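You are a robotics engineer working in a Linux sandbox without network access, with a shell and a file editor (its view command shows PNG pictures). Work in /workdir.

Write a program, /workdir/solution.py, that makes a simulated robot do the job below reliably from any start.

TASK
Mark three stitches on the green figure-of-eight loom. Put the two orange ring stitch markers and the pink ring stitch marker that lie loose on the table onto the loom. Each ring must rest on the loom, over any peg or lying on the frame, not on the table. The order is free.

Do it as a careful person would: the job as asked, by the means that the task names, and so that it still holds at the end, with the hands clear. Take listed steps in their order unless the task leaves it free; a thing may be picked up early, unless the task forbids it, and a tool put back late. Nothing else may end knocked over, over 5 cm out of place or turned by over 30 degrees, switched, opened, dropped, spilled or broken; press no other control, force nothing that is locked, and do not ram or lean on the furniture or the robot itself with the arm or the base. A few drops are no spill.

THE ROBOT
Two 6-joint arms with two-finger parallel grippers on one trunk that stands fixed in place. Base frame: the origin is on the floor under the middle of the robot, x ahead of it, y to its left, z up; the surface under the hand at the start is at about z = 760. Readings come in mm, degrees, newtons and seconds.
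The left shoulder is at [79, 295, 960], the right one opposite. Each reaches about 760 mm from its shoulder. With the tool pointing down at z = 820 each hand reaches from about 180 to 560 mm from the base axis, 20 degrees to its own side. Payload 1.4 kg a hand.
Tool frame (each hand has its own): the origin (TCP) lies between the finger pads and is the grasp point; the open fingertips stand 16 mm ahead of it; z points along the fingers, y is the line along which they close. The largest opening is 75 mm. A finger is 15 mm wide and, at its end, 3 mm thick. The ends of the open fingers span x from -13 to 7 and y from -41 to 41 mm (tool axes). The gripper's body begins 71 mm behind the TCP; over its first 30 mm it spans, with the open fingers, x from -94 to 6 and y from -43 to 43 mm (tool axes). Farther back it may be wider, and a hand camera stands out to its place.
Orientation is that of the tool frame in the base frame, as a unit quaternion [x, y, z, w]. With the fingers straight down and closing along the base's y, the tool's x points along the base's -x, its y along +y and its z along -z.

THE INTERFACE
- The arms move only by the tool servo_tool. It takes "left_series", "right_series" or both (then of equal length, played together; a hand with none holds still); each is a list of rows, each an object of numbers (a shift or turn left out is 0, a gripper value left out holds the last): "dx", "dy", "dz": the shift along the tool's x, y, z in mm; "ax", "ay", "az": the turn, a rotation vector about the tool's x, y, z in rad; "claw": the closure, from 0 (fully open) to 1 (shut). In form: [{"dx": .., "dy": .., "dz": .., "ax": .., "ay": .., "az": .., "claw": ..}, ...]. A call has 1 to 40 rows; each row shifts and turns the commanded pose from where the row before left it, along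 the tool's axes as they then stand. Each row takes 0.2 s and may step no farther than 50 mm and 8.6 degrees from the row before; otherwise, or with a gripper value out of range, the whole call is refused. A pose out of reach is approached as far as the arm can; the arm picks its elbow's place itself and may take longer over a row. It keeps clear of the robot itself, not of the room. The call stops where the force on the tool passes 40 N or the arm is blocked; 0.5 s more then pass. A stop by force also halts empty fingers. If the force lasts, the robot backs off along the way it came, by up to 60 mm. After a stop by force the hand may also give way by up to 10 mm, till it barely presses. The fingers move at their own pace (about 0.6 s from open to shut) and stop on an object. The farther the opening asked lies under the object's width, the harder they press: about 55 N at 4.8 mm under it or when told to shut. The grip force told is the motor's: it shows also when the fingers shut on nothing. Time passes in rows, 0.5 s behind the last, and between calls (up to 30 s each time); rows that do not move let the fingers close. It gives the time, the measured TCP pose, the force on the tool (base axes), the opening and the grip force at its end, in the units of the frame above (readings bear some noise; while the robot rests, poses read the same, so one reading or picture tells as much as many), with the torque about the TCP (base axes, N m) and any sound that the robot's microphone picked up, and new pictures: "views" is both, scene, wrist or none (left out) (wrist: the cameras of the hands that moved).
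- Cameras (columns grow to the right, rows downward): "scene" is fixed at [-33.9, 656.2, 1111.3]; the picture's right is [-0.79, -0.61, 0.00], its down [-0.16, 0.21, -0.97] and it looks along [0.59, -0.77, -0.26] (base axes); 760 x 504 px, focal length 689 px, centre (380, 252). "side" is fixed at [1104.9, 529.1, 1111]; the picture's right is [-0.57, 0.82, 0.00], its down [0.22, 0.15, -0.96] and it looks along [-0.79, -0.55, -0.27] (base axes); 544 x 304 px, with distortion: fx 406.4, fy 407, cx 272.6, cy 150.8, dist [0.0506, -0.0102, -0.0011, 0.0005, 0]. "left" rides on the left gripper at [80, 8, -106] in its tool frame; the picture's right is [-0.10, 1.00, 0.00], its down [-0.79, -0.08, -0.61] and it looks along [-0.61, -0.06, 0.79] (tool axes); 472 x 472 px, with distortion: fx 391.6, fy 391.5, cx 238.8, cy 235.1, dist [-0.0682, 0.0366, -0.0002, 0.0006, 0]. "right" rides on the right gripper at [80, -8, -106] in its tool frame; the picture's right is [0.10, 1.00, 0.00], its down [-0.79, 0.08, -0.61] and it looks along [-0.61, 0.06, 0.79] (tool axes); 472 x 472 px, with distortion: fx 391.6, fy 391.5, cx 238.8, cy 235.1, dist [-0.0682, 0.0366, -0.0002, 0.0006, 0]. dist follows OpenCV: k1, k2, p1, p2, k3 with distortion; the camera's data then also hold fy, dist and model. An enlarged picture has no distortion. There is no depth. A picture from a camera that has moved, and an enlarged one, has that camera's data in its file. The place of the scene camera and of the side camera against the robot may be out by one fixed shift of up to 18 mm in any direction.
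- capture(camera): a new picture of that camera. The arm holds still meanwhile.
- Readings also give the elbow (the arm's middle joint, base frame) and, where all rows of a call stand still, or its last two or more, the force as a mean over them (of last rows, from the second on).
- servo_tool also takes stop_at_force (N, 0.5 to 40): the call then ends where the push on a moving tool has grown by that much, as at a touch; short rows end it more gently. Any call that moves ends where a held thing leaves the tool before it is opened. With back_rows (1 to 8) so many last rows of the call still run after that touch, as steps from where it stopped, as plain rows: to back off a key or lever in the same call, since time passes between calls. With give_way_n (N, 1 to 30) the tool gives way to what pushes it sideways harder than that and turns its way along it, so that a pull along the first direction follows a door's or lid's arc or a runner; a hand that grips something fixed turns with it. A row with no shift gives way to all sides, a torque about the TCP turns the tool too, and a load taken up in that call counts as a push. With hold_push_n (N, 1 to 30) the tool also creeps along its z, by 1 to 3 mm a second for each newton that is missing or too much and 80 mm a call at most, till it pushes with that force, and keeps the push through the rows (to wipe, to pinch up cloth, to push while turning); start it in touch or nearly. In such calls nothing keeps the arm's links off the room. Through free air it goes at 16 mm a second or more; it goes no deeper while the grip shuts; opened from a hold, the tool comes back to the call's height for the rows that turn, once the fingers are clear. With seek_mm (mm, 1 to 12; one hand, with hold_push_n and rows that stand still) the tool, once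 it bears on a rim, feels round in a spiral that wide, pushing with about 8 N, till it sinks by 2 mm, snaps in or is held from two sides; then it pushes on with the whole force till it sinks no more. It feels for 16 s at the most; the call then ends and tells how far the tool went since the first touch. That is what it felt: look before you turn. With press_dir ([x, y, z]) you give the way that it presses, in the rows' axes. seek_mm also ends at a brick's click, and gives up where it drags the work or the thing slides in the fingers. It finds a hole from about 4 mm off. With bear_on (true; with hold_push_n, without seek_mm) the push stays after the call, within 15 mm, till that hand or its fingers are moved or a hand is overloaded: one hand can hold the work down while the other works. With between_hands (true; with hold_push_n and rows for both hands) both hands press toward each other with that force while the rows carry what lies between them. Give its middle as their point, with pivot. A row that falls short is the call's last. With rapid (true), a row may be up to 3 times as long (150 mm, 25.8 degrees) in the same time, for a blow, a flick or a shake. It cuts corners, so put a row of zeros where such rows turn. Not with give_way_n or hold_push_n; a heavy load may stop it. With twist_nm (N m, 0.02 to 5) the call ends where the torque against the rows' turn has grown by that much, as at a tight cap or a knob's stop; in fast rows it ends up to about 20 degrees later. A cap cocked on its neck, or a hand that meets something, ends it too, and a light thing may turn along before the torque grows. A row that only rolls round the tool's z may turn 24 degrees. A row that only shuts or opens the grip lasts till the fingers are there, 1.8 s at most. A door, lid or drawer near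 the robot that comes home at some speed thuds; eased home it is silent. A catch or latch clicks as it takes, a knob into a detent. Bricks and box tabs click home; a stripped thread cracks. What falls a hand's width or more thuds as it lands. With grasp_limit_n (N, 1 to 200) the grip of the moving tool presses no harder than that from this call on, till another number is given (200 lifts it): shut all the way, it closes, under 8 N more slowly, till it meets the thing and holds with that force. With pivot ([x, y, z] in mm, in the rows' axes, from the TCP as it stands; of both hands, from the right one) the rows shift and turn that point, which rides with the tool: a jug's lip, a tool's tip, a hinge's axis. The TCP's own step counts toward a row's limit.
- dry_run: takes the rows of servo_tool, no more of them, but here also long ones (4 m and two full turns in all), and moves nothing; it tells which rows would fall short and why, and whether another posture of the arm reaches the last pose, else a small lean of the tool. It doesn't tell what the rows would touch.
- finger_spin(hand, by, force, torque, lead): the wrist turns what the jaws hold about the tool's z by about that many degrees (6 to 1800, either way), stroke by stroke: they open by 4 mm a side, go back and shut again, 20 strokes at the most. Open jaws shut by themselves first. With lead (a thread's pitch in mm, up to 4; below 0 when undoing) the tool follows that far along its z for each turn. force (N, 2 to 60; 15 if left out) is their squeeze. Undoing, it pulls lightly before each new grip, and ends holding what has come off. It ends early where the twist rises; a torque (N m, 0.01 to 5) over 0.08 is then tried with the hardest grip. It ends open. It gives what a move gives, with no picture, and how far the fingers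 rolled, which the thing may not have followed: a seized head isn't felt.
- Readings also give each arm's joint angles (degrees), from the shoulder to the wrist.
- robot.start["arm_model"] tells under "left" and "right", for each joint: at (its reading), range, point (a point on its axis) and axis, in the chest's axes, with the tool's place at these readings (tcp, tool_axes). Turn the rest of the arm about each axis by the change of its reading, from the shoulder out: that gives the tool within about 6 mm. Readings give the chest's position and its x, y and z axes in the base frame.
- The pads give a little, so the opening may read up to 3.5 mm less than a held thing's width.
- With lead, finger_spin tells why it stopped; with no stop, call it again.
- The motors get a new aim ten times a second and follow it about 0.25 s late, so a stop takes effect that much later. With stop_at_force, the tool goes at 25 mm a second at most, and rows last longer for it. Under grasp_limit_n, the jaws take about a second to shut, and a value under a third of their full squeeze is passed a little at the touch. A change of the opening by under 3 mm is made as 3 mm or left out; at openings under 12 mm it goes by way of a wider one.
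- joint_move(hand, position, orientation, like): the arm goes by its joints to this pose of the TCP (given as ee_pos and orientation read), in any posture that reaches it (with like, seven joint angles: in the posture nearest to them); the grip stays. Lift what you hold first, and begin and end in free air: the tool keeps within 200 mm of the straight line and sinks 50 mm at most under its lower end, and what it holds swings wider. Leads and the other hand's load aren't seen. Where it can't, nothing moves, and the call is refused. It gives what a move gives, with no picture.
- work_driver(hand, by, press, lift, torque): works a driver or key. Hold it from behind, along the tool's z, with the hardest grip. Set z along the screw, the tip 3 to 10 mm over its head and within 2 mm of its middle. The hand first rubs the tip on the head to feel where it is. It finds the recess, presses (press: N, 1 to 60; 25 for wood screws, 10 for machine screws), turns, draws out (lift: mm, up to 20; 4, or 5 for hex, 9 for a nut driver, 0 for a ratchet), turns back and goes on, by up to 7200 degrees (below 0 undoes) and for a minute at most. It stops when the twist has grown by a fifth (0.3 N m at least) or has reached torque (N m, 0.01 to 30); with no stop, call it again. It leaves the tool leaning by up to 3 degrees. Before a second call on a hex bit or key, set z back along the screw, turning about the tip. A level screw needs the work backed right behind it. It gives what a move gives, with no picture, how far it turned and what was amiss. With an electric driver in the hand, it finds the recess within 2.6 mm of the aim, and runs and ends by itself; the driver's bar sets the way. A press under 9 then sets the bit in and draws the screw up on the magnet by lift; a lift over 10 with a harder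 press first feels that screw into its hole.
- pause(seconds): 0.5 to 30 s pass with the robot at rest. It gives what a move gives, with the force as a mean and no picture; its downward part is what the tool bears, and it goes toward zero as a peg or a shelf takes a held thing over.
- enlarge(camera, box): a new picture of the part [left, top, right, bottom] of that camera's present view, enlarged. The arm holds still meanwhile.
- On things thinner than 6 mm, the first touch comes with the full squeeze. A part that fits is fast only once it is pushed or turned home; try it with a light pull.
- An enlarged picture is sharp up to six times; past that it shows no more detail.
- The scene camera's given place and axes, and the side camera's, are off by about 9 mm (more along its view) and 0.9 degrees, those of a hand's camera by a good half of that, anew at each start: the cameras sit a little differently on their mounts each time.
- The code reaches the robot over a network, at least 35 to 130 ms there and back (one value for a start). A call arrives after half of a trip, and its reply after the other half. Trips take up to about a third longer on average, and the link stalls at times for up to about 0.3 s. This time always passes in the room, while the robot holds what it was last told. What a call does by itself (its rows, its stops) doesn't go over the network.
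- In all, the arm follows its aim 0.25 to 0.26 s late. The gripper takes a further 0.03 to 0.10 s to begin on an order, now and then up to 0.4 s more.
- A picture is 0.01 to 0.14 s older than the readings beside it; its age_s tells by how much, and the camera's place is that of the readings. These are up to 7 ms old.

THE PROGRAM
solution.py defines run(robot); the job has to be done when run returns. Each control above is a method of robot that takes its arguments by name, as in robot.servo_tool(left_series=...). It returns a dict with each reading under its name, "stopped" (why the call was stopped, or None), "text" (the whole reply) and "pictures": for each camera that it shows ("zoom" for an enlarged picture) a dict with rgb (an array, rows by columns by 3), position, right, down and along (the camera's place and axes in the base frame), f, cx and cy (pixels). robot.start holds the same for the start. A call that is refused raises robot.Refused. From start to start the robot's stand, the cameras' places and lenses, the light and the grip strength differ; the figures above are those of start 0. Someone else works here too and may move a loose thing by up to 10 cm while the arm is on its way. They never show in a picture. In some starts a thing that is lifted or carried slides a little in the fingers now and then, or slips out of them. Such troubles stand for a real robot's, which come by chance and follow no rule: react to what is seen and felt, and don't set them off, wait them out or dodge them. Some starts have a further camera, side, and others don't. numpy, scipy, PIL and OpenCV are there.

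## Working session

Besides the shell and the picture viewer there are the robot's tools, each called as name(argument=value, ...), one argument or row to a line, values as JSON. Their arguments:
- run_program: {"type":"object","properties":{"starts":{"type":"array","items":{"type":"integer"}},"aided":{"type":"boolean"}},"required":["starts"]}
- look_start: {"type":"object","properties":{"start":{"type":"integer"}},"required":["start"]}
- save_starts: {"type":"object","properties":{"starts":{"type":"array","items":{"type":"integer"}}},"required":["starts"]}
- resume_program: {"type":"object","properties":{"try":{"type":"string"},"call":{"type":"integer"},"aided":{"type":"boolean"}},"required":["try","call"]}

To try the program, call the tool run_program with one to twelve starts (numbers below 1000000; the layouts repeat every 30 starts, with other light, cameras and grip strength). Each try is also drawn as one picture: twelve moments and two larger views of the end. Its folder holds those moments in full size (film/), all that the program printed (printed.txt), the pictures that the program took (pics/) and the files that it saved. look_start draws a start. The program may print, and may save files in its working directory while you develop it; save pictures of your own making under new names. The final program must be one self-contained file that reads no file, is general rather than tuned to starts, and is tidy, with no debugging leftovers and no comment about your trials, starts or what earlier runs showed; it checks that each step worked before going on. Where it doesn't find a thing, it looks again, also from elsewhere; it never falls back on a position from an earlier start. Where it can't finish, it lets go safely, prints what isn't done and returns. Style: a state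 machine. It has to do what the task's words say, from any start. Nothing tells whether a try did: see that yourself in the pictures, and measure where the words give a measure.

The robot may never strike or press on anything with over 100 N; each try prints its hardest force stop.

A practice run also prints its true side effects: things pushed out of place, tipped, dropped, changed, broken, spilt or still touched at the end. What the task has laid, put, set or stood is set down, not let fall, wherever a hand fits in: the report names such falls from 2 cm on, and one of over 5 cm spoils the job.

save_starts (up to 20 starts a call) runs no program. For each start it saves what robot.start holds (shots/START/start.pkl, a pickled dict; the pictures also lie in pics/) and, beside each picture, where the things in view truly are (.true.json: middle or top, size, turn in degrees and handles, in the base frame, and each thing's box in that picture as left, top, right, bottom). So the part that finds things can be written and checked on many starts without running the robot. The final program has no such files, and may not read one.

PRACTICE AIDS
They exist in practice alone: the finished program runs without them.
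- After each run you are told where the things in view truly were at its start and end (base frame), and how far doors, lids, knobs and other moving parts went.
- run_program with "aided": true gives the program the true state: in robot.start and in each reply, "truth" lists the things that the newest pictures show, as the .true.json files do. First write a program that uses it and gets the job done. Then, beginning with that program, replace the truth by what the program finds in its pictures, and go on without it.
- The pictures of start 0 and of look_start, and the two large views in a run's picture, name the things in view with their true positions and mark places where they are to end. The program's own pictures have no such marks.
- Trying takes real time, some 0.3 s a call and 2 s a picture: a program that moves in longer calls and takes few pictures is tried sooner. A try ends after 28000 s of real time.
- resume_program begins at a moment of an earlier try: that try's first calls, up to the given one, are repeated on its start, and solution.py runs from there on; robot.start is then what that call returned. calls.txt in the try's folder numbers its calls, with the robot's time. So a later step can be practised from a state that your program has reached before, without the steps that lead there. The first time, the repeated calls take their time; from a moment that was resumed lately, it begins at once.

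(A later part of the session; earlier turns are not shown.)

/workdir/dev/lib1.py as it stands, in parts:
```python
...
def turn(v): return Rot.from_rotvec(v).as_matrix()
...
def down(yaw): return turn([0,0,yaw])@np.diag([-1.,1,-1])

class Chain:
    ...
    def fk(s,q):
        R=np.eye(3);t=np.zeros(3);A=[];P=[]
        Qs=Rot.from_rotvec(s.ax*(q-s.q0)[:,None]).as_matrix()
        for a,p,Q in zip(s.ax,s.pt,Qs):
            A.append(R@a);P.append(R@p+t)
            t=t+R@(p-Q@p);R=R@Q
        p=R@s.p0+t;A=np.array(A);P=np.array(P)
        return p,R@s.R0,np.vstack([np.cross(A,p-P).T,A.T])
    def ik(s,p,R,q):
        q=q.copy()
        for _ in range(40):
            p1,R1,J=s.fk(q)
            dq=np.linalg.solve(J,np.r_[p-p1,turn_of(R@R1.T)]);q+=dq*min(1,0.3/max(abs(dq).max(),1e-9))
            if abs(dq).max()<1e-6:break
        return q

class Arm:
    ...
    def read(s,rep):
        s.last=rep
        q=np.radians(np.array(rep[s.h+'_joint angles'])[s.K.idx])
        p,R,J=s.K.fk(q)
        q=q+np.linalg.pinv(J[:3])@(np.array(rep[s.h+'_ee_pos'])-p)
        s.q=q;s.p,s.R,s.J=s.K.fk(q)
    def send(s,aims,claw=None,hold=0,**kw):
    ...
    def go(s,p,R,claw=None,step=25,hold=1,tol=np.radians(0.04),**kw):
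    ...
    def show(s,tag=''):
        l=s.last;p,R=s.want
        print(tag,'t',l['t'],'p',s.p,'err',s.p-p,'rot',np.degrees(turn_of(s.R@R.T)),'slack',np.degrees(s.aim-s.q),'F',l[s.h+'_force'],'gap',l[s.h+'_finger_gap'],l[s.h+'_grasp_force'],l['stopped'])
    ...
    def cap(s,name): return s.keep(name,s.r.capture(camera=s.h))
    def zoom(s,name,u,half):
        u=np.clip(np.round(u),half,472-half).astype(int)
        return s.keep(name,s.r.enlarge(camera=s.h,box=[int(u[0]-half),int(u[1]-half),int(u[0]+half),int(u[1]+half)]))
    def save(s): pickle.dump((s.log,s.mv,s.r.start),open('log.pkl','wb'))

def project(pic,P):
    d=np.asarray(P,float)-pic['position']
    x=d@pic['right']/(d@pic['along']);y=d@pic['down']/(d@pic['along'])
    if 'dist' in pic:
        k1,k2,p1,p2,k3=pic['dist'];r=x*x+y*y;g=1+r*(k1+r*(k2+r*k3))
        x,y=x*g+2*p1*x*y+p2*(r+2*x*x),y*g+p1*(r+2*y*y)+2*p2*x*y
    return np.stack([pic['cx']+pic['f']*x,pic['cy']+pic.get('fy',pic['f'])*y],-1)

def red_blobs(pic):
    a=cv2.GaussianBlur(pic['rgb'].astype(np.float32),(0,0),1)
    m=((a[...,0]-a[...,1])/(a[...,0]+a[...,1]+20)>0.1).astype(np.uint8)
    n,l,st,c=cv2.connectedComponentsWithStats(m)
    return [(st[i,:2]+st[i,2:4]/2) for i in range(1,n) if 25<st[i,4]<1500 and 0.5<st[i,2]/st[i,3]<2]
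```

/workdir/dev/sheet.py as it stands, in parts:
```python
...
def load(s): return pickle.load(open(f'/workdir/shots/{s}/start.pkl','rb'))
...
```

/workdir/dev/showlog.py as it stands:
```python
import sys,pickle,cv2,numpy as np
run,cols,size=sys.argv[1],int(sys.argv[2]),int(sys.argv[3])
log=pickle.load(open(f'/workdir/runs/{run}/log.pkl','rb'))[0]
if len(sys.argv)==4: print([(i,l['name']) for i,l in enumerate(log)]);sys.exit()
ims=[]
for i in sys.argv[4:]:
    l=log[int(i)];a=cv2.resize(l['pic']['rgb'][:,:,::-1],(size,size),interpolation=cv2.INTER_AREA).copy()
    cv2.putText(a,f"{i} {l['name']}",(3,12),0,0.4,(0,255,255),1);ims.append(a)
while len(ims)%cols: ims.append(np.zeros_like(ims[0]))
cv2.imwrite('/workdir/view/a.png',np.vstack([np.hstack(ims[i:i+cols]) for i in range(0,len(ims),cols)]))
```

View /workdir/view/a.png

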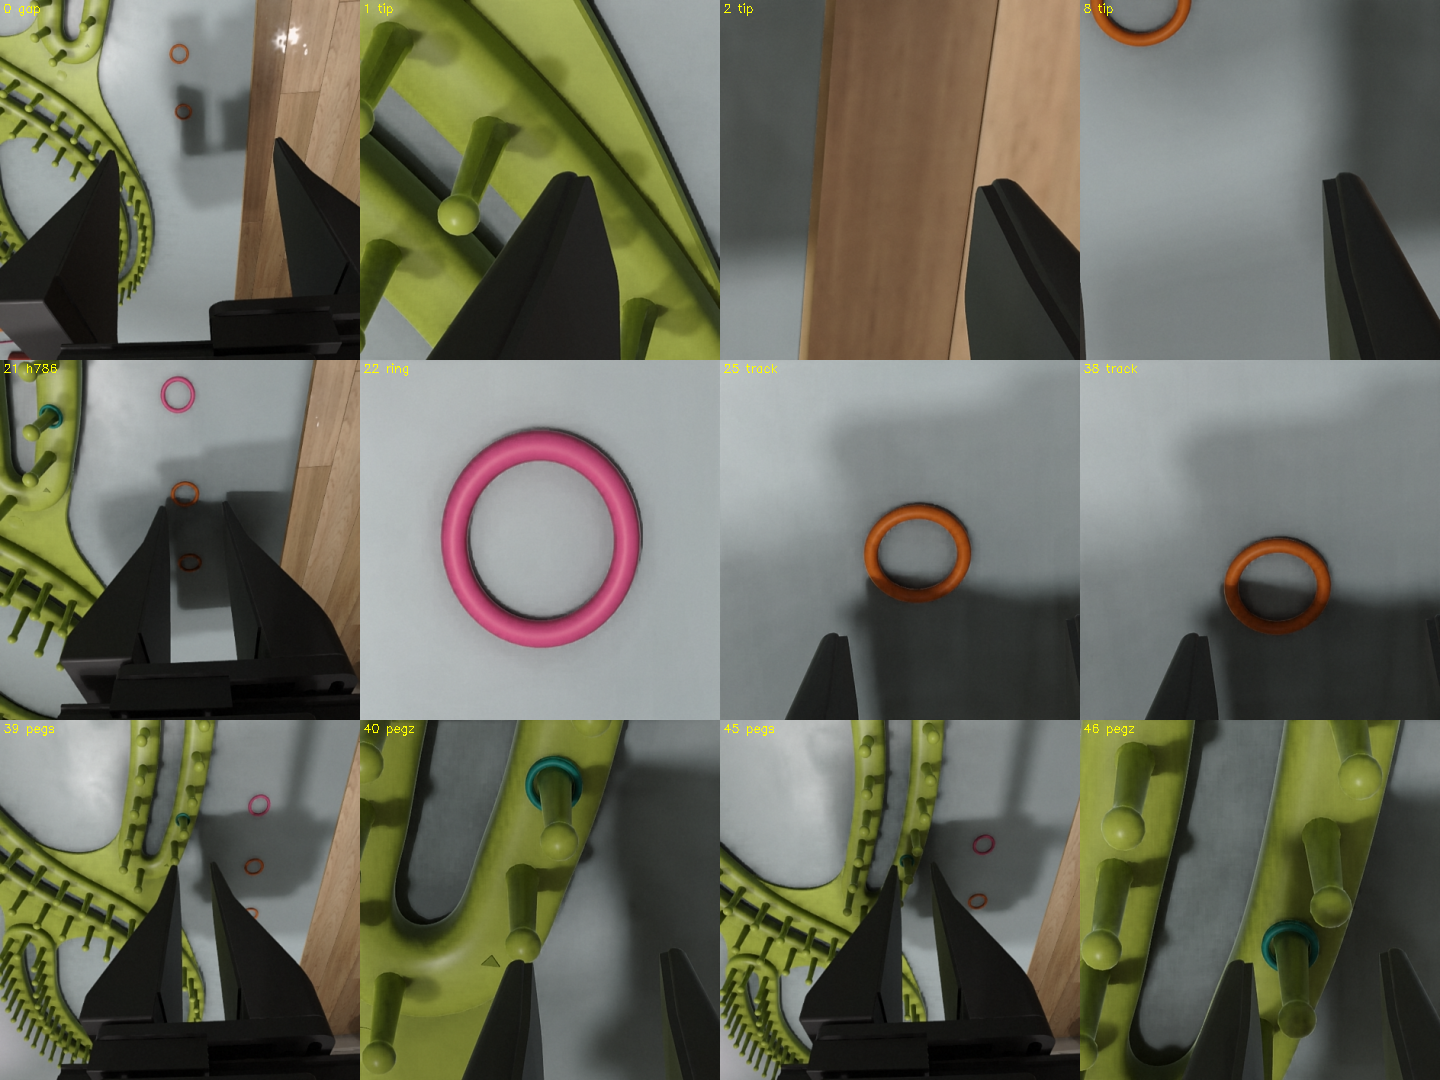

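```bash
cd /workdir && cat > dev/vis1.py <<'E'
from scipy import ndimage as ndi
RING_R=6.55;TUBE_R=0.95
def unit(v): return v/np.linalg.norm(v,axis=-1,keepdims=True)
def across(n):
    a=unit(np.cross(n,[0,1,0.] if abs(n[1])<0.9 else [1.,0,0]));return a,np.cross(n,a)
def rays(pic,u):
    u=np.asarray(u,float);K=np.array([[pic['f'],0,pic['cx']],[0,pic.get('fy',pic['f']),pic['cy']],[0,0,1]])
    x=cv2.undistortPoints(u.reshape(-1,1,2),K,np.asarray(pic.get('dist',np.zeros(5)),float)).reshape(u.shape)
    return unit(x[...,:1]*pic['right']+x[...,1:]*pic['down']+pic['along'])
def sample(im,u): return cv2.remap(im,u[...,0].astype(np.float32),u[...,1].astype(np.float32),cv2.INTER_LINEAR,borderMode=cv2.BORDER_REPLICATE)
def peak(y,lo,hi):
    idx=np.arange(y.shape[1]);k=np.where((idx>=lo[:,None])&(idx<=hi[:,None]),y,-1e9).argmax(1).clip(1,y.shape[1]-2);r=np.arange(len(y))
    a,b,c=y[r,k-1],y[r,k],y[r,k+1]
    return k+np.clip(0.5*(a-c)/np.minimum(a-2*b+c,-1e-9),-1,1),b
def fit_ring(pic,c,n,prior=0.0):
    a=pic['rgb'].astype(np.float32);red=a[...,0]-a[...,1];n0=n.copy()
    t=np.linspace(0,2*np.pi,90,endpoint=False)[:,None]
    def circle(c,n):
        e1,e2=across(n);return project(pic,c+RING_R*(np.cos(t)*e1+np.sin(t)*e2))
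    for span in (3,1.5,0.6,0.4):
        u=circle(c,n);tg=(np.roll(u,-1,0)-np.roll(u,1,0))/2;nr=unit(tg[:,::-1]*[1,-1])
        px=pic['f']/((c-pic['position'])@pic['along'])
        h=10;s=np.arange(-int((span+2)*h),int((span+2)*h)+1)/h*TUBE_R*px
        prof=np.mean([sample(red,(u+k*tg)[:,None]+s[None,:,None]*nr[:,None]) for k in (-.4,-.2,0,.2,.4)],0)
        g=ndi.gaussian_filter1d(prof,max(1.0,1.0*h/(TUBE_R*px)),axis=1,order=1)
        both=np.minimum(g[:,:-2*h],-g[:,2*h:])+0.25*(g[:,:-2*h]-g[:,2*h:])
        m=len(s)//2;one=np.ones(len(u))
        k,_=peak(both,one*(m-h-span*h),one*(m-h+span*h))
        k1,g1=peak(g,k-3,k+3);k2,g2=peak(-g,k+2*h-3,k+2*h+3)
        off=((k1+k2)/2-m)/h*TUBE_R*px;st=np.minimum(g1,g2)
        ok=st>0.15*np.percentile(st,85);tgt=u+off[:,None]*nr
        for _ in range(4):
            e1,e2=across(n)
            f=lambda x:((circle(c+x[:3],unit(n+x[3]*e1+x[4]*e2))-tgt)*nr).sum(1)/px
            r=f(np.zeros(5));J=np.stack([(f(1e-3*e)-r)/1e-3 for e in np.eye(5)],1)
            sg=max(1.5*np.median(abs(r[ok])),0.01);w=ok/(1+(r/(2*sg))**2)
            H=J.T@(J*w[:,None]);b=-J.T@(w*r)
            H[3:,3:]+=np.eye(2)*(prior+1e-3);b[3:]+=(prior+1e-3)*np.array([n0@e1,n0@e2])
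            x=np.linalg.solve(H,b);c=c+x[:3];n=unit(n+x[3]*e1+x[4]*e2)
    return c,n,dict(sg=sg,cover=(ok&(abs(r)<0.15)).mean(),w=np.median((k2-k1)[ok])/h*TUBE_R,u=circle(c,n))
def first_ring(pic):
    a=cv2.GaussianBlur(pic['rgb'].astype(np.float32),(0,0),1.5)
    m=((a[...,0]-a[...,1])/(a[...,0]+a[...,1]+10)>0.15).astype(np.uint8)
    n,l,st,c=cv2.connectedComponentsWithStats(m)
    i=min((i for i in range(1,n) if st[i,4]>500),key=lambda i:np.linalg.norm(c[i]-236))
    x,y,w,h=st[i,:4];d=rays(pic,[x+w/2,y+h/2])
    return pic['position']+d*pic['f']*15/w/(d@pic['along'])
E
cat > dev/an4.py <<'E'
exec(open('/workdir/dev/lib1.py').read());exec(open('/workdir/dev/vis1.py').read())
log,mv,st=pickle.load(open('/workdir/runs/006_start1/log.pkl','rb'))
C=[]
for i,l in enumerate(log):
    if l['name'] not in('ring','track'): 
        if len(C)>=2: 
            C=np.array(C);print('   dist',np.linalg.norm(np.diff(C,axis=0),axis=1),'line slope',np.degrees(np.arcsin(unit(np.diff(C,axis=0))[:,2])))
        C=[];continue
    pic=l['pic']
    try: c,n,inf=fit_ring(pic,first_ring(pic),np.array([0,0,1.]))
    except Exception as e: print(i,e);continue
    if l['name']=='ring':C.append(c)
    nt=l['R'].T@n
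    print(i,l['name'],'c',c,'n along,across',np.degrees([n@[.707,.707,0],n@[-.707,.707,0]]),'sg %.3f cover %.2f w %.2f'%(inf['sg'],inf['cover'],inf['w']),'p',l['p'])
E
python3 dev/an4.py
```

```text
10 ring c [386.88  11.42 745.08] n along,across [0.23 1.33] sg 0.010 cover 1.00 w 1.97 p [398.5  23.7 880.4]
11 ring c [422.8   45.16 745.08] n along,across [-0.01  1.2 ] sg 0.010 cover 1.00 w 1.89 p [398.5  23.7 880.4]
12 min() iterable argument is empty
   dist [49.29] line slope [0.]
14 ring c [351.66 -21.97 749.98] n along,across [0.21 1.41] sg 0.010 cover 1.00 w 1.99 p [388.8  13.6 830.6]
15 ring c [387.31  11.78 749.94] n along,across [0.14 1.54] sg 0.010 cover 1.00 w 1.91 p [388.8  13.6 830.6]
16 ring c [423.05  45.41 749.95] n along,across [0.23 1.72] sg 0.020 cover 1.00 w 1.86 p [388.8  13.6 830.6]
   dist [49.09 49.08] line slope [-0.05  0.01]
18 ring c [351.19 -21.37 752.63] n along,across [0.34 1.51] sg 0.010 cover 1.00 w 1.97 p [388.3  13.7 801.3]
19 ring c [386.94  12.38 752.53] n along,across [0.45 1.21] sg 0.010 cover 1.00 w 1.90 p [388.3  13.7 801.3]
20 min() iterable argument is empty
   dist [49.17] line slope [-0.12]
22 ring c [352.22 -20.1  754.09] n along,across [0.27 1.47] sg 0.010 cover 1.00 w 1.95 p [389.4  15.  786.9]
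23 ring c [387.81  13.76 754.17] n along,across [0.33 1.21] sg 0.012 cover 1.00 w 1.88 p [389.4  15.  786.9]
24 ring c [423.43  47.64 754.04] n along,across [0.12 1.55] sg 0.028 cover 0.98 w 1.90 p [389.4  15.  786.9]
25 track c [388.01  13.71 754.12] n along,across [0.37 1.38] sg 0.011 cover 1.00 w 1.89 p [390.5  16.2 794.4]
26 track c [386.9   11.79 753.47] n along,across [0.27 1.46] sg 0.010 cover 1.00 w 1.88 p [384.3  16.9 795.4]
27 track c [387.73  13.85 753.74] n along,across [0.39 1.11] sg 0.010 cover 1.00 w 1.88 p [387.6  17.3 794.5]
28 track c [386.65  12.56 753.1 ] n along,across [0.39 1.09] sg 0.010 cover 1.00 w 1.89 p [388.2  14.9 795.7]
29 track c [386.65  12.04 753.36] n along,across [0.22 1.11] sg 0.010 cover 1.00 w 1.89 p [387.5  13.8 794. ]
30 track c [388.36  14.28 753.87] n along,across [0.31 1.14] sg 0.010 cover 1.00 w 1.89 p [389.5  15.9 794. ]
31 track c [386.7   12.14 753.28] n along,across [0.29 1.24] sg 0.010 cover 1.00 w 1.88 p [388.1  12.9 794.7]
32 track c [388.8   13.76 754.06] n along,across [0.35 1.4 ] sg 0.010 cover 1.00 w 1.88 p [389.   17.4 796.2]
33 track c [387.08  12.51 753.46] n along,across [0.33 1.14] sg 0.012 cover 1.00 w 1.90 p [382.7  10.4 794.4]
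34 track c [388.25  14.13 753.24] n along,across [0.31 1.18] sg 0.010 cover 1.00 w 1.89 p [387.3  14.8 795.3]
35 track c [387.66  14.59 753.37] n along,across [0.46 1.17] sg 0.011 cover 1.00 w 1.89 p [392.7  12.4 795.1]
36 track c [387.86  13.75 753.08] n along,across [0.14 1.44] sg 0.010 cover 1.00 w 1.90 p [393.   16.5 796.7]
37 track c [386.75  12.42 753.17] n along,across [0.12 1.11] sg 0.010 cover 1.00 w 1.89 p [386.5  11.8 794.5]
38 track c [388.04  13.98 753.53] n along,across [0.13 1.1 ] sg 0.010 cover 1.00 w 1.90 p [387.3  13.6 791.9]
   dist [49.12 49.16] line slope [ 0.09 -0.15]
```

```bash
cd /workdir && sed -i 's/RING_R=6.55;TUBE_R=0.95/RING_R=6.0;TUBE_R=0.88/; s/pic\[.f.\]\*15\/w/pic["f"]*13.8\/w/' dev/vis1.py && cat dev/lib1.py dev/vis1.py - > solution.py <<'E'
def run(robot):
    a=Arm(robot,'left');b=Arm(robot,'right')
    b.go([270,-380,980],down(-0.3))
    R=down(np.radians(45));c=np.array([389,14,797.])
    a.go([389,14,880],R);a.go(c,R,claw=0.65)
    rng=np.random.default_rng(1)
    band=(a.hi-a.lo)/2;mid=(a.hi+a.lo)/2
    out=[]
    for var in ('wig','d1','d2','d3','d4'):
        E=[];T=[];Q=[]
        for i in range(10):
            t=c+rng.normal(size=3)*2
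            qt=a.K.ik(t,R,a.q)
            if var=='wig':
                d=qt-a.q;aim=qt+mid+np.where(abs(d)>0.0007,np.sign(d)*band,0)
                p,Rr,_=a.K.fk(aim);up=a.K.ik(p+[0,0,0.3],Rr,aim)
                aims=[aim,up,aim,up,aim,up,aim]
            else:
                amps={'d1':[1.6,-1.5,1.4,-1.3,1.2,-1.1,1.0,-.9,.8,-.6,.3,0],
                      'd2':[1.4,1.4,-1.3,-1.3,1.15,1.15,-1,-1,.85,.85,-.7,-.7,.5,.5,0],
                      'd3':[2.2,-2.0,1.8,-1.7,1.6,-1.5,1.4,-1.3,1.2,-1.1,1.0,-.9,.8,-.6,.3,0],
                      'd4':[1.0,1.0,-1,-1,.9,.9,-.9,-.9,.8,.8,-.7,-.7,.5,.5,0]}[var]
                aims=[qt+mid+k*band for k in amps]
            a.send(aims,hold=0)
            pic=a.zoom('track',[235,150],50)
            rc,n,inf=fit_ring(pic,first_ring(pic),np.array([0,0,1.]))
            M=Rot.from_rotvec(np.cross(n,[0,0,1.])).as_matrix()
            E.append(R.T@(a.p-t));T.append(R.T@(a.p-rc-t));Q.append(np.degrees(a.q-qt))
        print(var,'read mean',np.mean(E,0),'sd',np.std(E,0),'true sd',np.std(T,0),'q mean',np.mean(Q,0),'sd',np.std(Q,0))
    a.save()
E
```

```text
(no output)
```

run_program(
  starts=[1,4],
)

```text
start 1: the program ran to its end; ended at 174 s after 103 calls; force stops 0; side effects: none; picture: runs/008_start1/film.png
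truly, at the start (base frame, mm): ring stitch marker middle [421.0, 46.0, 761.0], turned -135.0 degrees; serpentine knitting loom middle [491.0, -64.0, 777.0], turned -155.0 degrees; ring stitch marker middle [357.0, -18.0, 761.0], turned -135.0 degrees; ring stitch marker middle [389.0, 14.0, 761.0], turned -135.0 degrees; coil stitch marker middle [392.0, -51.0, 772.0], turned -155.0 degrees
truly, at the end (base frame, mm): ring stitch marker middle [421.0, 46.0, 761.0], turned -135.0 degrees; serpentine knitting loom middle [491.0, -64.0, 777.0], turned -155.0 degrees; ring stitch marker middle [357.0, -18.0, 761.0], turned -135.0 degrees; ring stitch marker middle [389.0, 14.0, 761.0], turned -135.0 degrees; ring stitch marker middle [325.0, -375.0, 761.0], turned -135.0 degrees; coil stitch marker middle [369.0, -345.0, 761.0], turned -135.0 degrees; oval stitch marker middle [369.0, -345.0, 761.0], turned -138.0 degrees; knitted swatch middle [305.0, -535.0, 765.0], its own corners [[298.0, -394.0, 765.0], [168.0, -528.0, 765.0], [309.0, -666.0, 765.0], [439.0, -533.0, 765.0]], 100% lying open; spot key middle [521.0, -561.0, 773.0], slid to -0.0 (shut 0.0, open 1.0); lamp key middle [541.0, -552.0, 773.0], slid to -0.0 (shut 0.0, open 1.0); lamp remote middle [545.0, -549.0, 766.0], turned -154.0 degrees; yarn scale middle [152.0, -696.0, 769.0], turned -135.0 degrees
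truly, parts that move: spot key slides from 0 (shut) to 1 (open) mm: -0 at the start, -0 to -0 on the way, -0 at the end; lamp key slides from 0 (shut) to 1 (open) mm: -0 at the start, -0 to -0 on the way, -0 at the end
wig read mean [ 0.34  0.15 -0.05] sd [0.46 0.89 1.08] true sd [1.06 0.94 1.34] q mean [ 0.05  0.05 -0.1   0.14  0.01 -0.07] sd [0.08 0.15 0.3  0.22 0.06 0.13]
d1 read mean [ 0.43  0.38 -0.27] sd [0.64 0.32 0.84] true sd [1.02 0.43 0.87] q mean [ 0.05  0.01 -0.08  0.21 -0.    0.07] sd [0.08 0.12 0.11 0.13 0.01 0.09]
d2 read mean [-0.18  0.44 -0.  ] sd [0.56 0.96 1.23] true sd [1.08 1.03 1.41] q mean [-0.03  0.15 -0.27  0.39  0.01  0.06] sd [0.08 0.14 0.14 0.16 0.01 0.13]
d3 read mean [-0.2  -0.56 -0.33] sd [0.32 0.76 0.81] true sd [0.3  0.63 0.75] q mean [-0.04  0.24 -0.5   0.44 -0.05  0.08] sd [0.05 0.07 0.17 0.17 0.06 0.08]
d4 read mean [ 0.06 -1.57 -1.24] sd [0.4  0.89 1.02] true sd [1.02 0.95 1.1 ] q mean [ 0.03  0.29 -0.83  0.68 -0.01  0.38] sd [0.06 0.12 0.17 0.13 0.02 0.12]

start 4: the program ran to its end; ended at 168 s after 103 calls; force stops 0; side effects: none; picture: runs/008_start4/film.png
truly, at the start (base frame, mm): ring stitch marker middle [421.0, 46.0, 761.0], turned -135.0 degrees; serpentine knitting loom middle [491.0, -64.0, 777.0], turned -155.0 degrees; ring stitch marker middle [357.0, -18.0, 761.0], turned -135.0 degrees; ring stitch marker middle [389.0, 14.0, 761.0], turned -135.0 degrees; coil stitch marker middle [392.0, -51.0, 772.0], turned -155.0 degrees
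truly, at the end (base frame, mm): ring stitch marker middle [421.0, 46.0, 761.0], turned -135.0 degrees; serpentine knitting loom middle [491.0, -64.0, 777.0], turned -155.0 degrees; ring stitch marker middle [357.0, -18.0, 761.0], turned -135.0 degrees; ring stitch marker middle [389.0, 14.0, 761.0], turned -135.0 degrees; coil stitch marker middle [392.0, -51.0, 772.0], turned -155.0 degrees; ring stitch marker middle [325.0, -375.0, 761.0], turned -135.0 degrees; coil stitch marker middle [369.0, -345.0, 761.0], turned -135.0 degrees; oval stitch marker middle [368.0, -345.0, 761.0], turned -138.0 degrees; knitted swatch middle [305.0, -535.0, 765.0], its own corners [[298.0, -395.0, 765.0], [168.0, -528.0, 765.0], [309.0, -666.0, 765.0], [439.0, -533.0, 765.0]], 100% lying open; spot key middle [521.0, -561.0, 773.0], slid to -0.0 (shut 0.0, open 1.0); lamp key middle [541.0, -552.0, 773.0], slid to -0.0 (shut 0.0, open 1.0); lamp remote middle [545.0, -549.0, 766.0], turned -155.0 degrees; yarn scale middle [152.0, -697.0, 769.0], turned -135.0 degrees
truly, parts that move: spot key slides from 0 (shut) to 1 (open) mm: -0 at the start, -0 to -0 on the way, -0 at the end; lamp key slides from 0 (shut) to 1 (open) mm: -0 at the start, -0 to -0 on the way, -0 at the end
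wig read mean [-0.49  0.49  0.01] sd [0.47 0.49 0.66] true sd [0.93 0.6  0.89] q mean [-0.08 -0.07  0.13 -0.03 -0.02 -0.01] sd [0.05 0.12 0.19 0.17 0.03 0.12]
d1 read mean [-0.41  0.91  0.13] sd [0.57 0.8  1.17] true sd [0.93 0.85 1.37] q mean [-0.07 -0.02  0.07  0.13  0.01  0.03] sd [0.08 0.13 0.22 0.2  0.03 0.13]
d2 read mean [-0.76  1.49  1.23] sd [0.62 1.09 1.26] true sd [0.76 1.02 1.4 ] q mean [-0.13  0.18 -0.    0.22 -0.   -0.04] sd [0.07 0.18 0.2  0.23 0.01 0.11]
d3 read mean [-1.23  0.04 -0.37] sd [0.64 1.1  0.89] true sd [0.86 0.98 1.01] q mean [-0.12  0.17 -0.4   0.47  0.1   0.1 ] sd [0.07 0.13 0.26 0.17 0.01 0.1 ]
d4 read mean [-1.63 -0.72 -0.88] sd [0.48 0.78 1.26] true sd [0.83 0.85 1.42] q mean [-0.16  0.21 -0.61  0.56  0.1   0.18] sd [0.06 0.19 0.2  0.19 0.01 0.16]
```

```bash
cd /workdir && cat > dev/vis2.py <<'E'
def in_tool(pic,mount):
    out=dict(pic);out.update(mount);return out
def mount_of(start,side):
    pic=start['pictures'][side];R=Rot.from_quat(start[side+'_orientation']).as_matrix()
    A=Rot.from_matrix(R.T@np.stack([pic['right'],pic['down'],pic['along']],1)).as_matrix()
    return dict(position=R.T@(pic['position']-start[side+'_ee_pos']),right=A[:,0],down=A[:,1],along=A[:,2])
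def find_tip(pic,dbg=None):
    a=cv2.GaussianBlur(pic['rgb'].astype(np.float32),(0,0),1.2);v=a.max(2)
    H,W=v.shape
    base=np.percentile(v[-30:],15)
    top=np.percentile(v[:H//3],30)
    thr=base+0.45*(top-base)
    m=cv2.morphologyEx((v<thr).astype(np.uint8),cv2.MORPH_OPEN,np.ones((5,5)))
    n,l,st,c=cv2.connectedComponentsWithStats(m)
    i=np.bincount(l[-3][l[-3]>0]).argmax();ys,xs=np.nonzero(l==i)
    h=(np.c_[xs,ys]@np.array([project(pic,[0,0,16])-project(pic,[0,0,15])]).T)[:,0]
    h=h/np.linalg.norm(project(pic,[0,0,16])-project(pic,[0,0,15]))
    up=unit(project(pic,[0,0,16])-project(pic,[0,0,15]))
    side=unit(project(pic,[0,1,16])-project(pic,[0,0,16]));up=np.array([side[1],-side[0]])
    P=np.c_[xs,ys];h=P@up;px=pic['f']/143
    hm=np.sort(h)[-8];k=h>hm-0.9*px
    u=P[k].mean(0);u=u+up*(hm-u@up)
    return u,(base,top,k.sum()/px**2)
def solve_tips(obs):
    A=[];b=[]
    for pic,u,sg,gap in obs:
        d=rays(pic,u);N=np.eye(3)-np.outer(d,d);y=np.array([0,sg,0.])
        A.append(np.c_[N,N@y]);b.append(N@(pic['position']-y*gap/2))
    A=np.vstack(A);b=np.concatenate(b);x=np.linalg.lstsq(A,b,rcond=None)[0]
    return x,abs(A@x-b).max()
E
cat > dev/an5.py <<'E'
for f in ('lib1','vis1','vis2'): exec(open(f'/workdir/dev/{f}.py').read())
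log,mv,st=pickle.load(open('/workdir/runs/006_start1/log.pkl','rb'))
M=mount_of(st,'left');print(M)
obs=[]
for i,sg in ((1,-1),(2,1),(4,-1),(5,1),(7,-1),(8,1)):
    pic=in_tool(log[i]['pic'],M);u,inf=find_tip(pic);print(i,u,inf,log[i]['gap']);obs.append((pic,u,sg,log[i]['gap']))
print(solve_tips(obs),solve_tips(obs[:4]),solve_tips(obs[2:]),solve_tips(obs[:2]+obs[4:]))
E
python3 dev/an5.py
```

```text
{'position': array([  78.3 ,    6.97, -107.03]), 'right': array([-0.1,  1. ,  0. ]), 'down': array([-0.79, -0.08, -0.61]), 'along': array([-0.61, -0.06,  0.79])}
1 [ 22.94 160.76] (np.float32(26.453163), np.float32(126.96414), np.float64(1.0334339641811883)) 75.0
2 [365.97 235.58] (np.float32(48.637844), np.float32(90.50441), np.float64(2.2901210612468725)) 75.0
4 [51.69 -0.22] (np.float32(26.044254), np.float32(164.72469), np.float64(0.8894583698446544)) 45.0
5 [354.02 229.41] (np.float32(47.914898), np.float32(66.06736), np.float64(2.193131276172478)) 45.0
7 [282.04 226.24] (np.float32(23.265879), np.float32(146.45108), np.float64(2.1434033103637735)) 20.0
8 [344.63 226.61] (np.float32(27.182417), np.float32(94.24048), np.float64(2.1163205970559282)) 20.0
(array([ 34.41,   2.9 , -29.27,  -4.34]), np.float64(7.096182640156222)) (array([ 41.21,   2.14, -39.42,  -8.61]), np.float64(5.341575765066416)) (array([ 49.98,   4.93, -56.51,  -7.51]), np.float64(4.1781734715702505)) (array([ 26.59,   2.92, -18.45,  -2.25]), np.float64(3.4783356539259564))
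```

```bash
cd /workdir && python3 - <<'E'
s=open('dev/vis2.py').read()
i=s.index('def find_tip');j=s.index('def solve_tips')
new='''def finger_outline(pic,sg,gap):
    pts=[[x,sg*(gap/2+y),16-s] for s,ys,xs in ((0,(0.1,2.6),(4.6,-5)),(1.2,(0,3.0),(6,-7)),(14,(0.3,5.2),(6,-20))) for y in ys for x in xs]
    return cv2.convexHull(project(pic,pts).astype(np.float32))[:,0]
def find_tip(pic,sg,gap):
    v=np.log(cv2.GaussianBlur(pic['rgb'].astype(np.float32),(0,0),1.5).max(2)+10)
    g=np.stack(np.gradient(v)[::-1],-1);g/=np.linalg.norm(g,axis=-1,keepdims=True)+0.03
    tip=project(pic,[6,sg*gap/2,16]);px=pic['f']/143;r=int(7*px)
    m=np.zeros((2*r+1,2*r+1),np.uint8)
    cv2.fillConvexPoly(m,np.round((finger_outline(pic,sg,gap)-tip+r)*16).astype(np.int32),255,cv2.LINE_AA,4)
    m=cv2.GaussianBlur(m.astype(np.float32)/255,(0,0),1.5)
    d=np.hypot(*(np.mgrid[:2*r+1,:2*r+1]-r))/px
    k=-np.stack(np.gradient(m)[::-1],-1)*((d<6.5)/(1+(d/3)**2))[...,None]
    sc=sum(cv2.filter2D(g[...,i],-1,k[...,i].astype(np.float32),borderType=cv2.BORDER_CONSTANT) for i in (0,1))/np.linalg.norm(k,axis=-1).sum()
    y,x=np.unravel_index(sc.argmax(),sc.shape)
    return np.array([x,y],float),sc.max()
'''
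open('dev/vis2.py','w').write(s[:i]+new+s[j:])
E
cat > dev/an5.py <<'E'
for f in ('lib1','vis1','vis2'): exec(open(f'/workdir/dev/{f}.py').read())
log,mv,st=pickle.load(open('/workdir/runs/006_start1/log.pkl','rb'))
M=mount_of(st,'left')
obs=[];ims=[]
for i,sg in ((1,-1),(2,1),(4,-1),(5,1),(7,-1),(8,1)):
    gap=log[i]['gap'];pic=in_tool(log[i]['pic'],M);u,inf=find_tip(pic,sg,gap);print(i,u,inf,gap);obs.append((pic,u,sg,gap))
    im=(255*(pic['rgb'][:,:,::-1]/255.)**0.6).astype(np.uint8).copy()
    o=finger_outline(pic,sg,gap)-project(pic,[6,sg*gap/2,16])+u
    cv2.polylines(im,[np.round(o).astype(np.int32)],True,(0,0,255),1)
    x,y=u.astype(int);im=cv2.copyMakeBorder(im,120,120,120,120,0);ims.append(im[y+70:y+300,x:x+240])
cv2.imwrite('/workdir/view/a.png',np.hstack(ims))
print(solve_tips(obs),solve_tips(obs[:4]),solve_tips(obs[2:]),solve_tips(obs[:2]+obs[4:]))
E
python3 dev/an5.py
```

```text
1 [300. 222.] 0.6777776249377715 75.0
2 [335. 234.] 0.674981705568944 75.0
4 [306. 227.] 0.6771973266664006 45.0
5 [323. 228.] 0.577343086503709 45.0
7 [309. 223.] 0.6859463265315748 20.0
8 [316. 225.] 0.6372835130756007 20.0
(array([ 6.95,  5.04, 12.91, -0.02]), np.float64(0.2611434746849337)) (array([ 7.32,  5.04, 12.28, -0.19]), np.float64(0.2563376428017161)) (array([ 6.53,  5.03, 13.61,  0.07]), np.float64(0.12492750778758399)) (array([ 6.94,  5.05, 12.93,  0.01]), np.float64(0.2591484937198132))
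```

View /workdir/view/a.png

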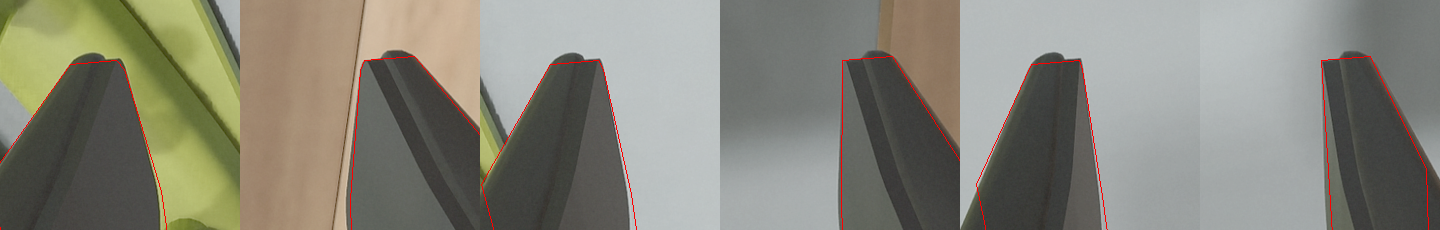

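```bash
cd /workdir && cat > dev/exp1.py <<'E'
UP=np.array([0,0,1.])
class Hand(Arm):
    def __init__(s,robot,side):
        super().__init__(robot,side);s.M=mount_of(robot.start,side);s.lens={k:v for k,v in robot.start['pictures'][side].items() if k!='rgb'}
        s.W=np.eye(3)
    def cam(s): return in_tool(s.lens,s.M)
    def look(s,name,P,half=40):
        pic=in_tool(s.zoom(name,project(s.cam(),P),half),s.M);s.log[-1]['M']=dict(s.M);s.log[-1]['W']=s.W;return pic
    def wide(s,name):
        pic=in_tool(s.cap(name),s.M);s.log[-1]['M']=dict(s.M);s.log[-1]['W']=s.W;return pic
    def grip(s,gap,**kw):
        s.read(s.r.servo_tool(**{s.h+'_series':[{'claw':float(1-gap/75)}]},**kw))
    def calibrate(s):
        obs=[]
        for g in (75,24):
            s.grip(g);gap=s.last[s.h+'_finger_gap']
            for sg in (-1,1):
                pic=s.look('tip',[6,sg*gap/2,16]);u,sc=find_tip(pic,sg,gap);obs.append((pic,u,sg,gap))
        x,res=solve_tips(obs);print('tips',x,res)
        s.M['position']=s.M['position']-(x[:3]-[6,0,16])
    def fine(s,p,R):
        qt=s.K.ik(p,R,s.q);d=qt-s.q;band=(s.hi-s.lo)/2;mid=(s.hi+s.lo)/2
        aim=qt+mid+np.where(abs(d)>0.0007,np.sign(d)*band,0)
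        p1,Rr,_=s.K.fk(aim);up=s.K.ik(p1+[0,0,0.3],Rr,aim)
        s.send([aim,up,aim,up,aim]);s.want=(p,R)
    def ring(s,P,name='ring',half=40):
        pic=s.look(name,s.R.T@(P-s.p),half)
        c,n,inf=fit_ring(pic,first_ring(pic),s.R.T@s.W.T@UP)
        print('  ',name,'c',c,'n',np.degrees(n[:2]),'tip height',(np.array([0,0,16])-c)@n+TUBE_R,'cover',inf['cover'],'base',s.p+s.R@c)
        return c,n
def run(robot):
    a=Hand(robot,'left');b=Arm(robot,'right')
    b.go([270,-380,980],down(-0.3))
    a.calibrate()
    rings=[np.array(t['centre']) for t in robot.start['truth'] if t['name'].startswith('ring') and t['centre'][1]>-100]
    rings.sort(key=lambda c:-c[0]);P=rings[1];P0=P.copy()
    yaw=np.radians(45);G=np.array([0,0,16.])
    a.go(P+[20,20,110],down(yaw))
    pic=a.wide('over');u=min(red_blobs(pic),key=lambda u:np.linalg.norm(u-project(pic,a.R.T@(P-a.p))))
    d=a.R@rays(pic,u);o=a.p+a.R@pic['position'];P=o+d*(761-o[2])/d[2]
    for h in (40,12,4,-3):
        c,n=a.ring(P);P=a.p+a.R@c;nb=a.R@n
        a.W=turn(np.cross(nb,UP));R=a.W.T@down(yaw)
        t=P+nb*(h-TUBE_R)-R@G
        if h>10:a.go(t,R)
        else:a.fine(t,R)
        a.show(h)
    c,n=a.ring(P,'touch')
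    a.fine(t-nb*3,R);a.show('more');c,n=a.ring(P,'touch')
    a.grip(0,grasp_limit_n=10);a.show('shut');a.look('shut',G)
    a.fine(a.p+nb*10,R);a.show('lift');c,n=a.ring(a.p+a.R@G,'held')
    a.go(a.p+nb*42,R);a.show('up');c,n=a.ring(a.p+a.R@G,'held');z=a.p[2]
    print([t for t in a.log[-1]['truth'] if t['name'].startswith('ring')])
    for d,y in (([-10,-78],45),([-24,-90],40),([-38,-100],33)):
        for dz in (0,-8):
            a.go([P[0]+d[0],P[1]+d[1],z+dz],a.W.T@down(np.radians(y)));a.show()
            a.wide('pegs');a.look('pegz',G,60);a.look('pegzz',G+[0,0,6],40)
    a.save()
E
cat dev/lib1.py dev/vis1.py dev/vis2.py dev/exp1.py > solution.py
```

```text
(no output)
```

run_program(
  starts=[1],
  aided=true,
)

```text
start 1: the program ran to its end; ended at 29 s after 50 calls; force stops 0; side effects: box marker is still touched; picture: runs/009_start1/film.png
truly, at the start (base frame, mm): ring stitch marker middle [421.0, 46.0, 761.0], turned -135.0 degrees; serpentine knitting loom middle [491.0, -64.0, 777.0], turned -155.0 degrees; ring stitch marker middle [357.0, -18.0, 761.0], turned -135.0 degrees; ring stitch marker middle [389.0, 14.0, 761.0], turned -135.0 degrees; coil stitch marker middle [392.0, -51.0, 772.0], turned -155.0 degrees
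truly, at the end (base frame, mm): ring stitch marker middle [421.0, 46.0, 761.0], turned -135.0 degrees; serpentine knitting loom middle [491.0, -64.0, 777.0], turned -155.0 degrees; ring stitch marker middle [357.0, -18.0, 761.0], turned -135.0 degrees; ring stitch marker middle [352.0, -87.0, 800.0], turned -147.0 degrees; coil stitch marker middle [392.0, -51.0, 772.0], turned -155.0 degrees; ring stitch marker middle [325.0, -375.0, 761.0], turned -135.0 degrees; coil stitch marker middle [369.0, -345.0, 761.0], turned -135.0 degrees; oval stitch marker middle [369.0, -345.0, 761.0], turned -138.0 degrees; knitted swatch middle [305.0, -535.0, 765.0], its own corners [[298.0, -394.0, 765.0], [168.0, -528.0, 765.0], [309.0, -666.0, 765.0], [439.0, -533.0, 765.0]], 100% lying open; spot key middle [521.0, -561.0, 773.0], slid to -0.0 (shut 0.0, open 1.0); lamp key middle [541.0, -552.0, 773.0], slid to -0.0 (shut 0.0, open 1.0); lamp remote middle [545.0, -549.0, 766.0], turned -154.0 degrees; yarn scale middle [152.0, -696.0, 769.0], turned -135.0 degrees
truly, parts that move: spot key slides from 0 (shut) to 1 (open) mm: -0 at the start, -0 to -0 on the way, -0 at the end; lamp key slides from 0 (shut) to 1 (open) mm: -0 at the start, -0 to -0 on the way, -0 at the end
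2  0.45 15.38] n [ 0.37 -0.36] tip height 0.27062304349442423 cover 1.0 base [387.05   6.62 763.21]
more t 16.0 p [386.1   5.2 778.5] err [ 0.18 -0.38  5.59] rot [-0.08  0.14  0.04] slack [ 0.25  1.03  0.82 -1.31 -0.06 -0.01] F [1.9, -0.3, 4.5] gap 24.0 0.1 None
   touch c [-0.62  0.45 15.32] n [ 0.46 -0.37] tip height 0.21042366599118678 cover 1.0 base [386.43   5.57 763.17]
shut t 17.7 p [386.6   4.4 778.2] err [ 0.68 -1.18  5.29] rot [-0.25 -0.08  0.09] slack [ 0.21  1.06  0.67 -0.92 -0.05 -0.11] F [1.4, -0.6, 4.8] gap 13.5 6.3 None
lift t 19.4 p [382.5   6.6 784.1] err [-3.93  1.96 -4.1 ] rot [ 0.73  0.76 -0.3 ] slack [ 0.07 -1.33 -0.44 -0.18  0.06 -0.1 ] F [1.0, -0.2, -3.6] gap 13.5 7.0 None
   held c [-0.65 -0.08 15.48] n [ 0.63 -0.78] tip height 0.3685639168608117 cover 0.9 base [383.07   6.83 768.62]
up t 20.7 p [381.8   8.6 825.7] err [-0.    1.   -0.38] rot [-0.1   0.14  0.27] slack [-0.05 -0.77 -0.57  0.38 -0.03  0.14] F [3.5, -1.8, -2.6] gap 13.5 7.5 None
   held c [-0.64 -0.06 15.5 ] n [ 0.72 -0.65] tip height 0.386663859113613 cover 0.9111111111111111 base [382.51   8.61 810.2 ]
[{'name': 'ring stitch marker', 'centre': [421.0, 46.0, 761.0], 'size': [15.0, 15.0, 2.0], 'yaw': -135.0, 'tilt': 0, 'foot_top_z': [760.0, 762.0]}, {'name': 'ring stitch marker', 'centre': [357.0, -18.0, 761.0], 'size': [15.0, 15.0, 2.0], 'yaw': -135.0, 'tilt': 0, 'foot_top_z': [760.0, 762.0]}, {'name': 'ring stitch marker', 'centre': [383.0, 15.0, 807.0], 'size': [15.0, 15.0, 2.0], 'yaw': -135.0, 'tilt': 1, 'foot_top_z': [806.0, 809.0]}]
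 t 22.4 p [374.7 -73.6 828. ] err [-1.37 -0.96  2.3 ] rot [-0.17  0.11 -0.14] slack [ 0.09  0.77 -0.22 -0.02  0.4   0.26] F [0.4, 0.4, 1.3] gap 13.5 7.1 None
 t 23.8 p [376.8 -73.4 820.6] err [ 0.73 -0.76  2.9 ] rot [-0.34 -0.22  0.21] slack [-0.2   0.95  0.2  -0.15  0.28  0.06] F [-2.5, 2.7, 1.2] gap 13.5 7.4 None
 t 25.1 p [359.7 -85.1 825.8] err [-2.37 -0.46  0.1 ] rot [0.15 0.35 0.01] slack [ 0.03  0.51 -0.22 -0.13  0.35 -0.45] F [-4.6, 4.5, 0.9] gap 13.5 7.0 None
 t 26.3 p [362.7 -85.3 818.7] err [ 0.63 -0.66  1.  ] rot [-0.13 -0.06 -0.09] slack [-0.2   0.49  0.64 -0.39  0.24 -0.15] F [3.2, -2.4, 1.8] gap 13.5 7.4 None
 t 27.8 p [347.5 -96.  824.5] err [-0.57 -1.36 -1.2 ] rot [-0.07  0.08 -0.09] slack [ 0.1   0.26 -0.06  0.3   0.31 -0.29] F [2.4, -3.6, 0.6] gap 13.5 6.4 None
 t 29.1 p [348.8 -94.5 819.5] err [0.73 0.14 1.8 ] rot [-0.01 -0.11  0.08] slack [-0.17  0.66  0.52 -0.5   0.12 -0.28] F [-0.4, 0.6, 1.4] gap 13.5 6.9 None
```

```bash
cd /workdir && head -12 runs/009_start1/printed.txt | cut -c1-220; python3 dev/showlog.py 009_start1 1 1;  python3 dev/showlog.py 009_start1 4 380 9 12 14 15 19 22 25 31
```

```text
tips [ 6.43  5.06 13.76  0.24] 0.3120812905735928
   ring c [ 34.85  -4.47 108.12] n [-0.07  1.3 ] tip height 93.12264021846542 cover 1.0 base [387.44   6.37 763.26]
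40 t 9.6 p [386.    7.6 818.7] err [-0.42  0.17  0.34] rot [-0.06  0.1  -0.04] slack [ 0.25  0.62  0.23 -0.29 -0.09  0.31] F [1.3, 0.4, 1.2] gap 24.0 0.0 None
   ring c [ 1.18 -1.03 54.84] n [-0.4  0.3] tip height 39.72839642363294 cover 1.0 base [386.81   4.93 763.91]
12 t 10.9 p [386.6   5.3 792.6] err [ 0.21 -0.41  1.58] rot [ 0.24 -0.2   0.01] slack [ 0.08  0.67  0.53 -0.58 -0.51  0.1 ] F [-0.5, 1.0, 1.6] gap 24.0 0.0 None
   ring c [ 0.3   1.16 28.84] n [ 0.03 -0.39] tip height 13.725058304099772 cover 1.0 base [386.12   5.19 763.74]
4 t 12.6 p [385.8   5.4 784.2] err [-0.04 -0.17  1.34] rot [-0.11  0.02 -0.03] slack [ 0.24  0.71  0.33 -0.38  0.3   0.29] F [-0.5, 0.0, 1.4] gap 24.0 0.1 None
   ring c [-0.26  0.3  20.41] n [-0.    0.19] tip height 5.28685808484732 cover 1.0 base [386.07   5.36 763.79]
-3 t 14.3 p [386.7   6.2 778.6] err [0.83 0.55 2.69] rot [0.12 0.09 0.12] slack [-0.11  0.68  0.76 -0.98 -0.05 -0.01] F [1.4, -1.6, 4.2] gap 24.0 0.1 None
   touch c [-0.62  0.45 15.38] n [ 0.37 -0.36] tip height 0.27062304349442423 cover 1.0 base [387.05   6.62 763.21]
more t 16.0 p [386.1   5.2 778.5] err [ 0.18 -0.38  5.59] rot [-0.08  0.14  0.04] slack [ 0.25  1.03  0.82 -1.31 -0.06 -0.01] F [1.9, -0.3, 4.5] gap 24.0 0.1 None
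   touch c [-0.62  0.45 15.32] n [ 0.46 -0.37] tip height 0.21042366599118678 cover 1.0 base [386.43   5.57 763.17]
[(0, 'tip'), (1, 'tip'), (2, 'tip'), (3, 'tip'), (4, 'over'), (5, 'ring'), (6, 'ring'), (7, 'ring'), (8, 'ring'), (9, 'touch'), (10, 'touch'), (11, 'shut'), (12, 'held'), (13, 'held'), (14, 'pegs'), (15, 'pegz'), (16, 'pegzz'), (17, 'pegs'), (18, 'pegz'), (19, 'pegzz'), (20, 'pegs'), (21, 'pegz'), (22, 'pegzz'), (23, 'pegs'), (24, 'pegz'), (25, 'pegzz'), (26, 'pegs'), (27, 'pegz'), (28, 'pegzz'), (29, 'pegs'), (30, 'pegz'), (31, 'pegzz')]
```

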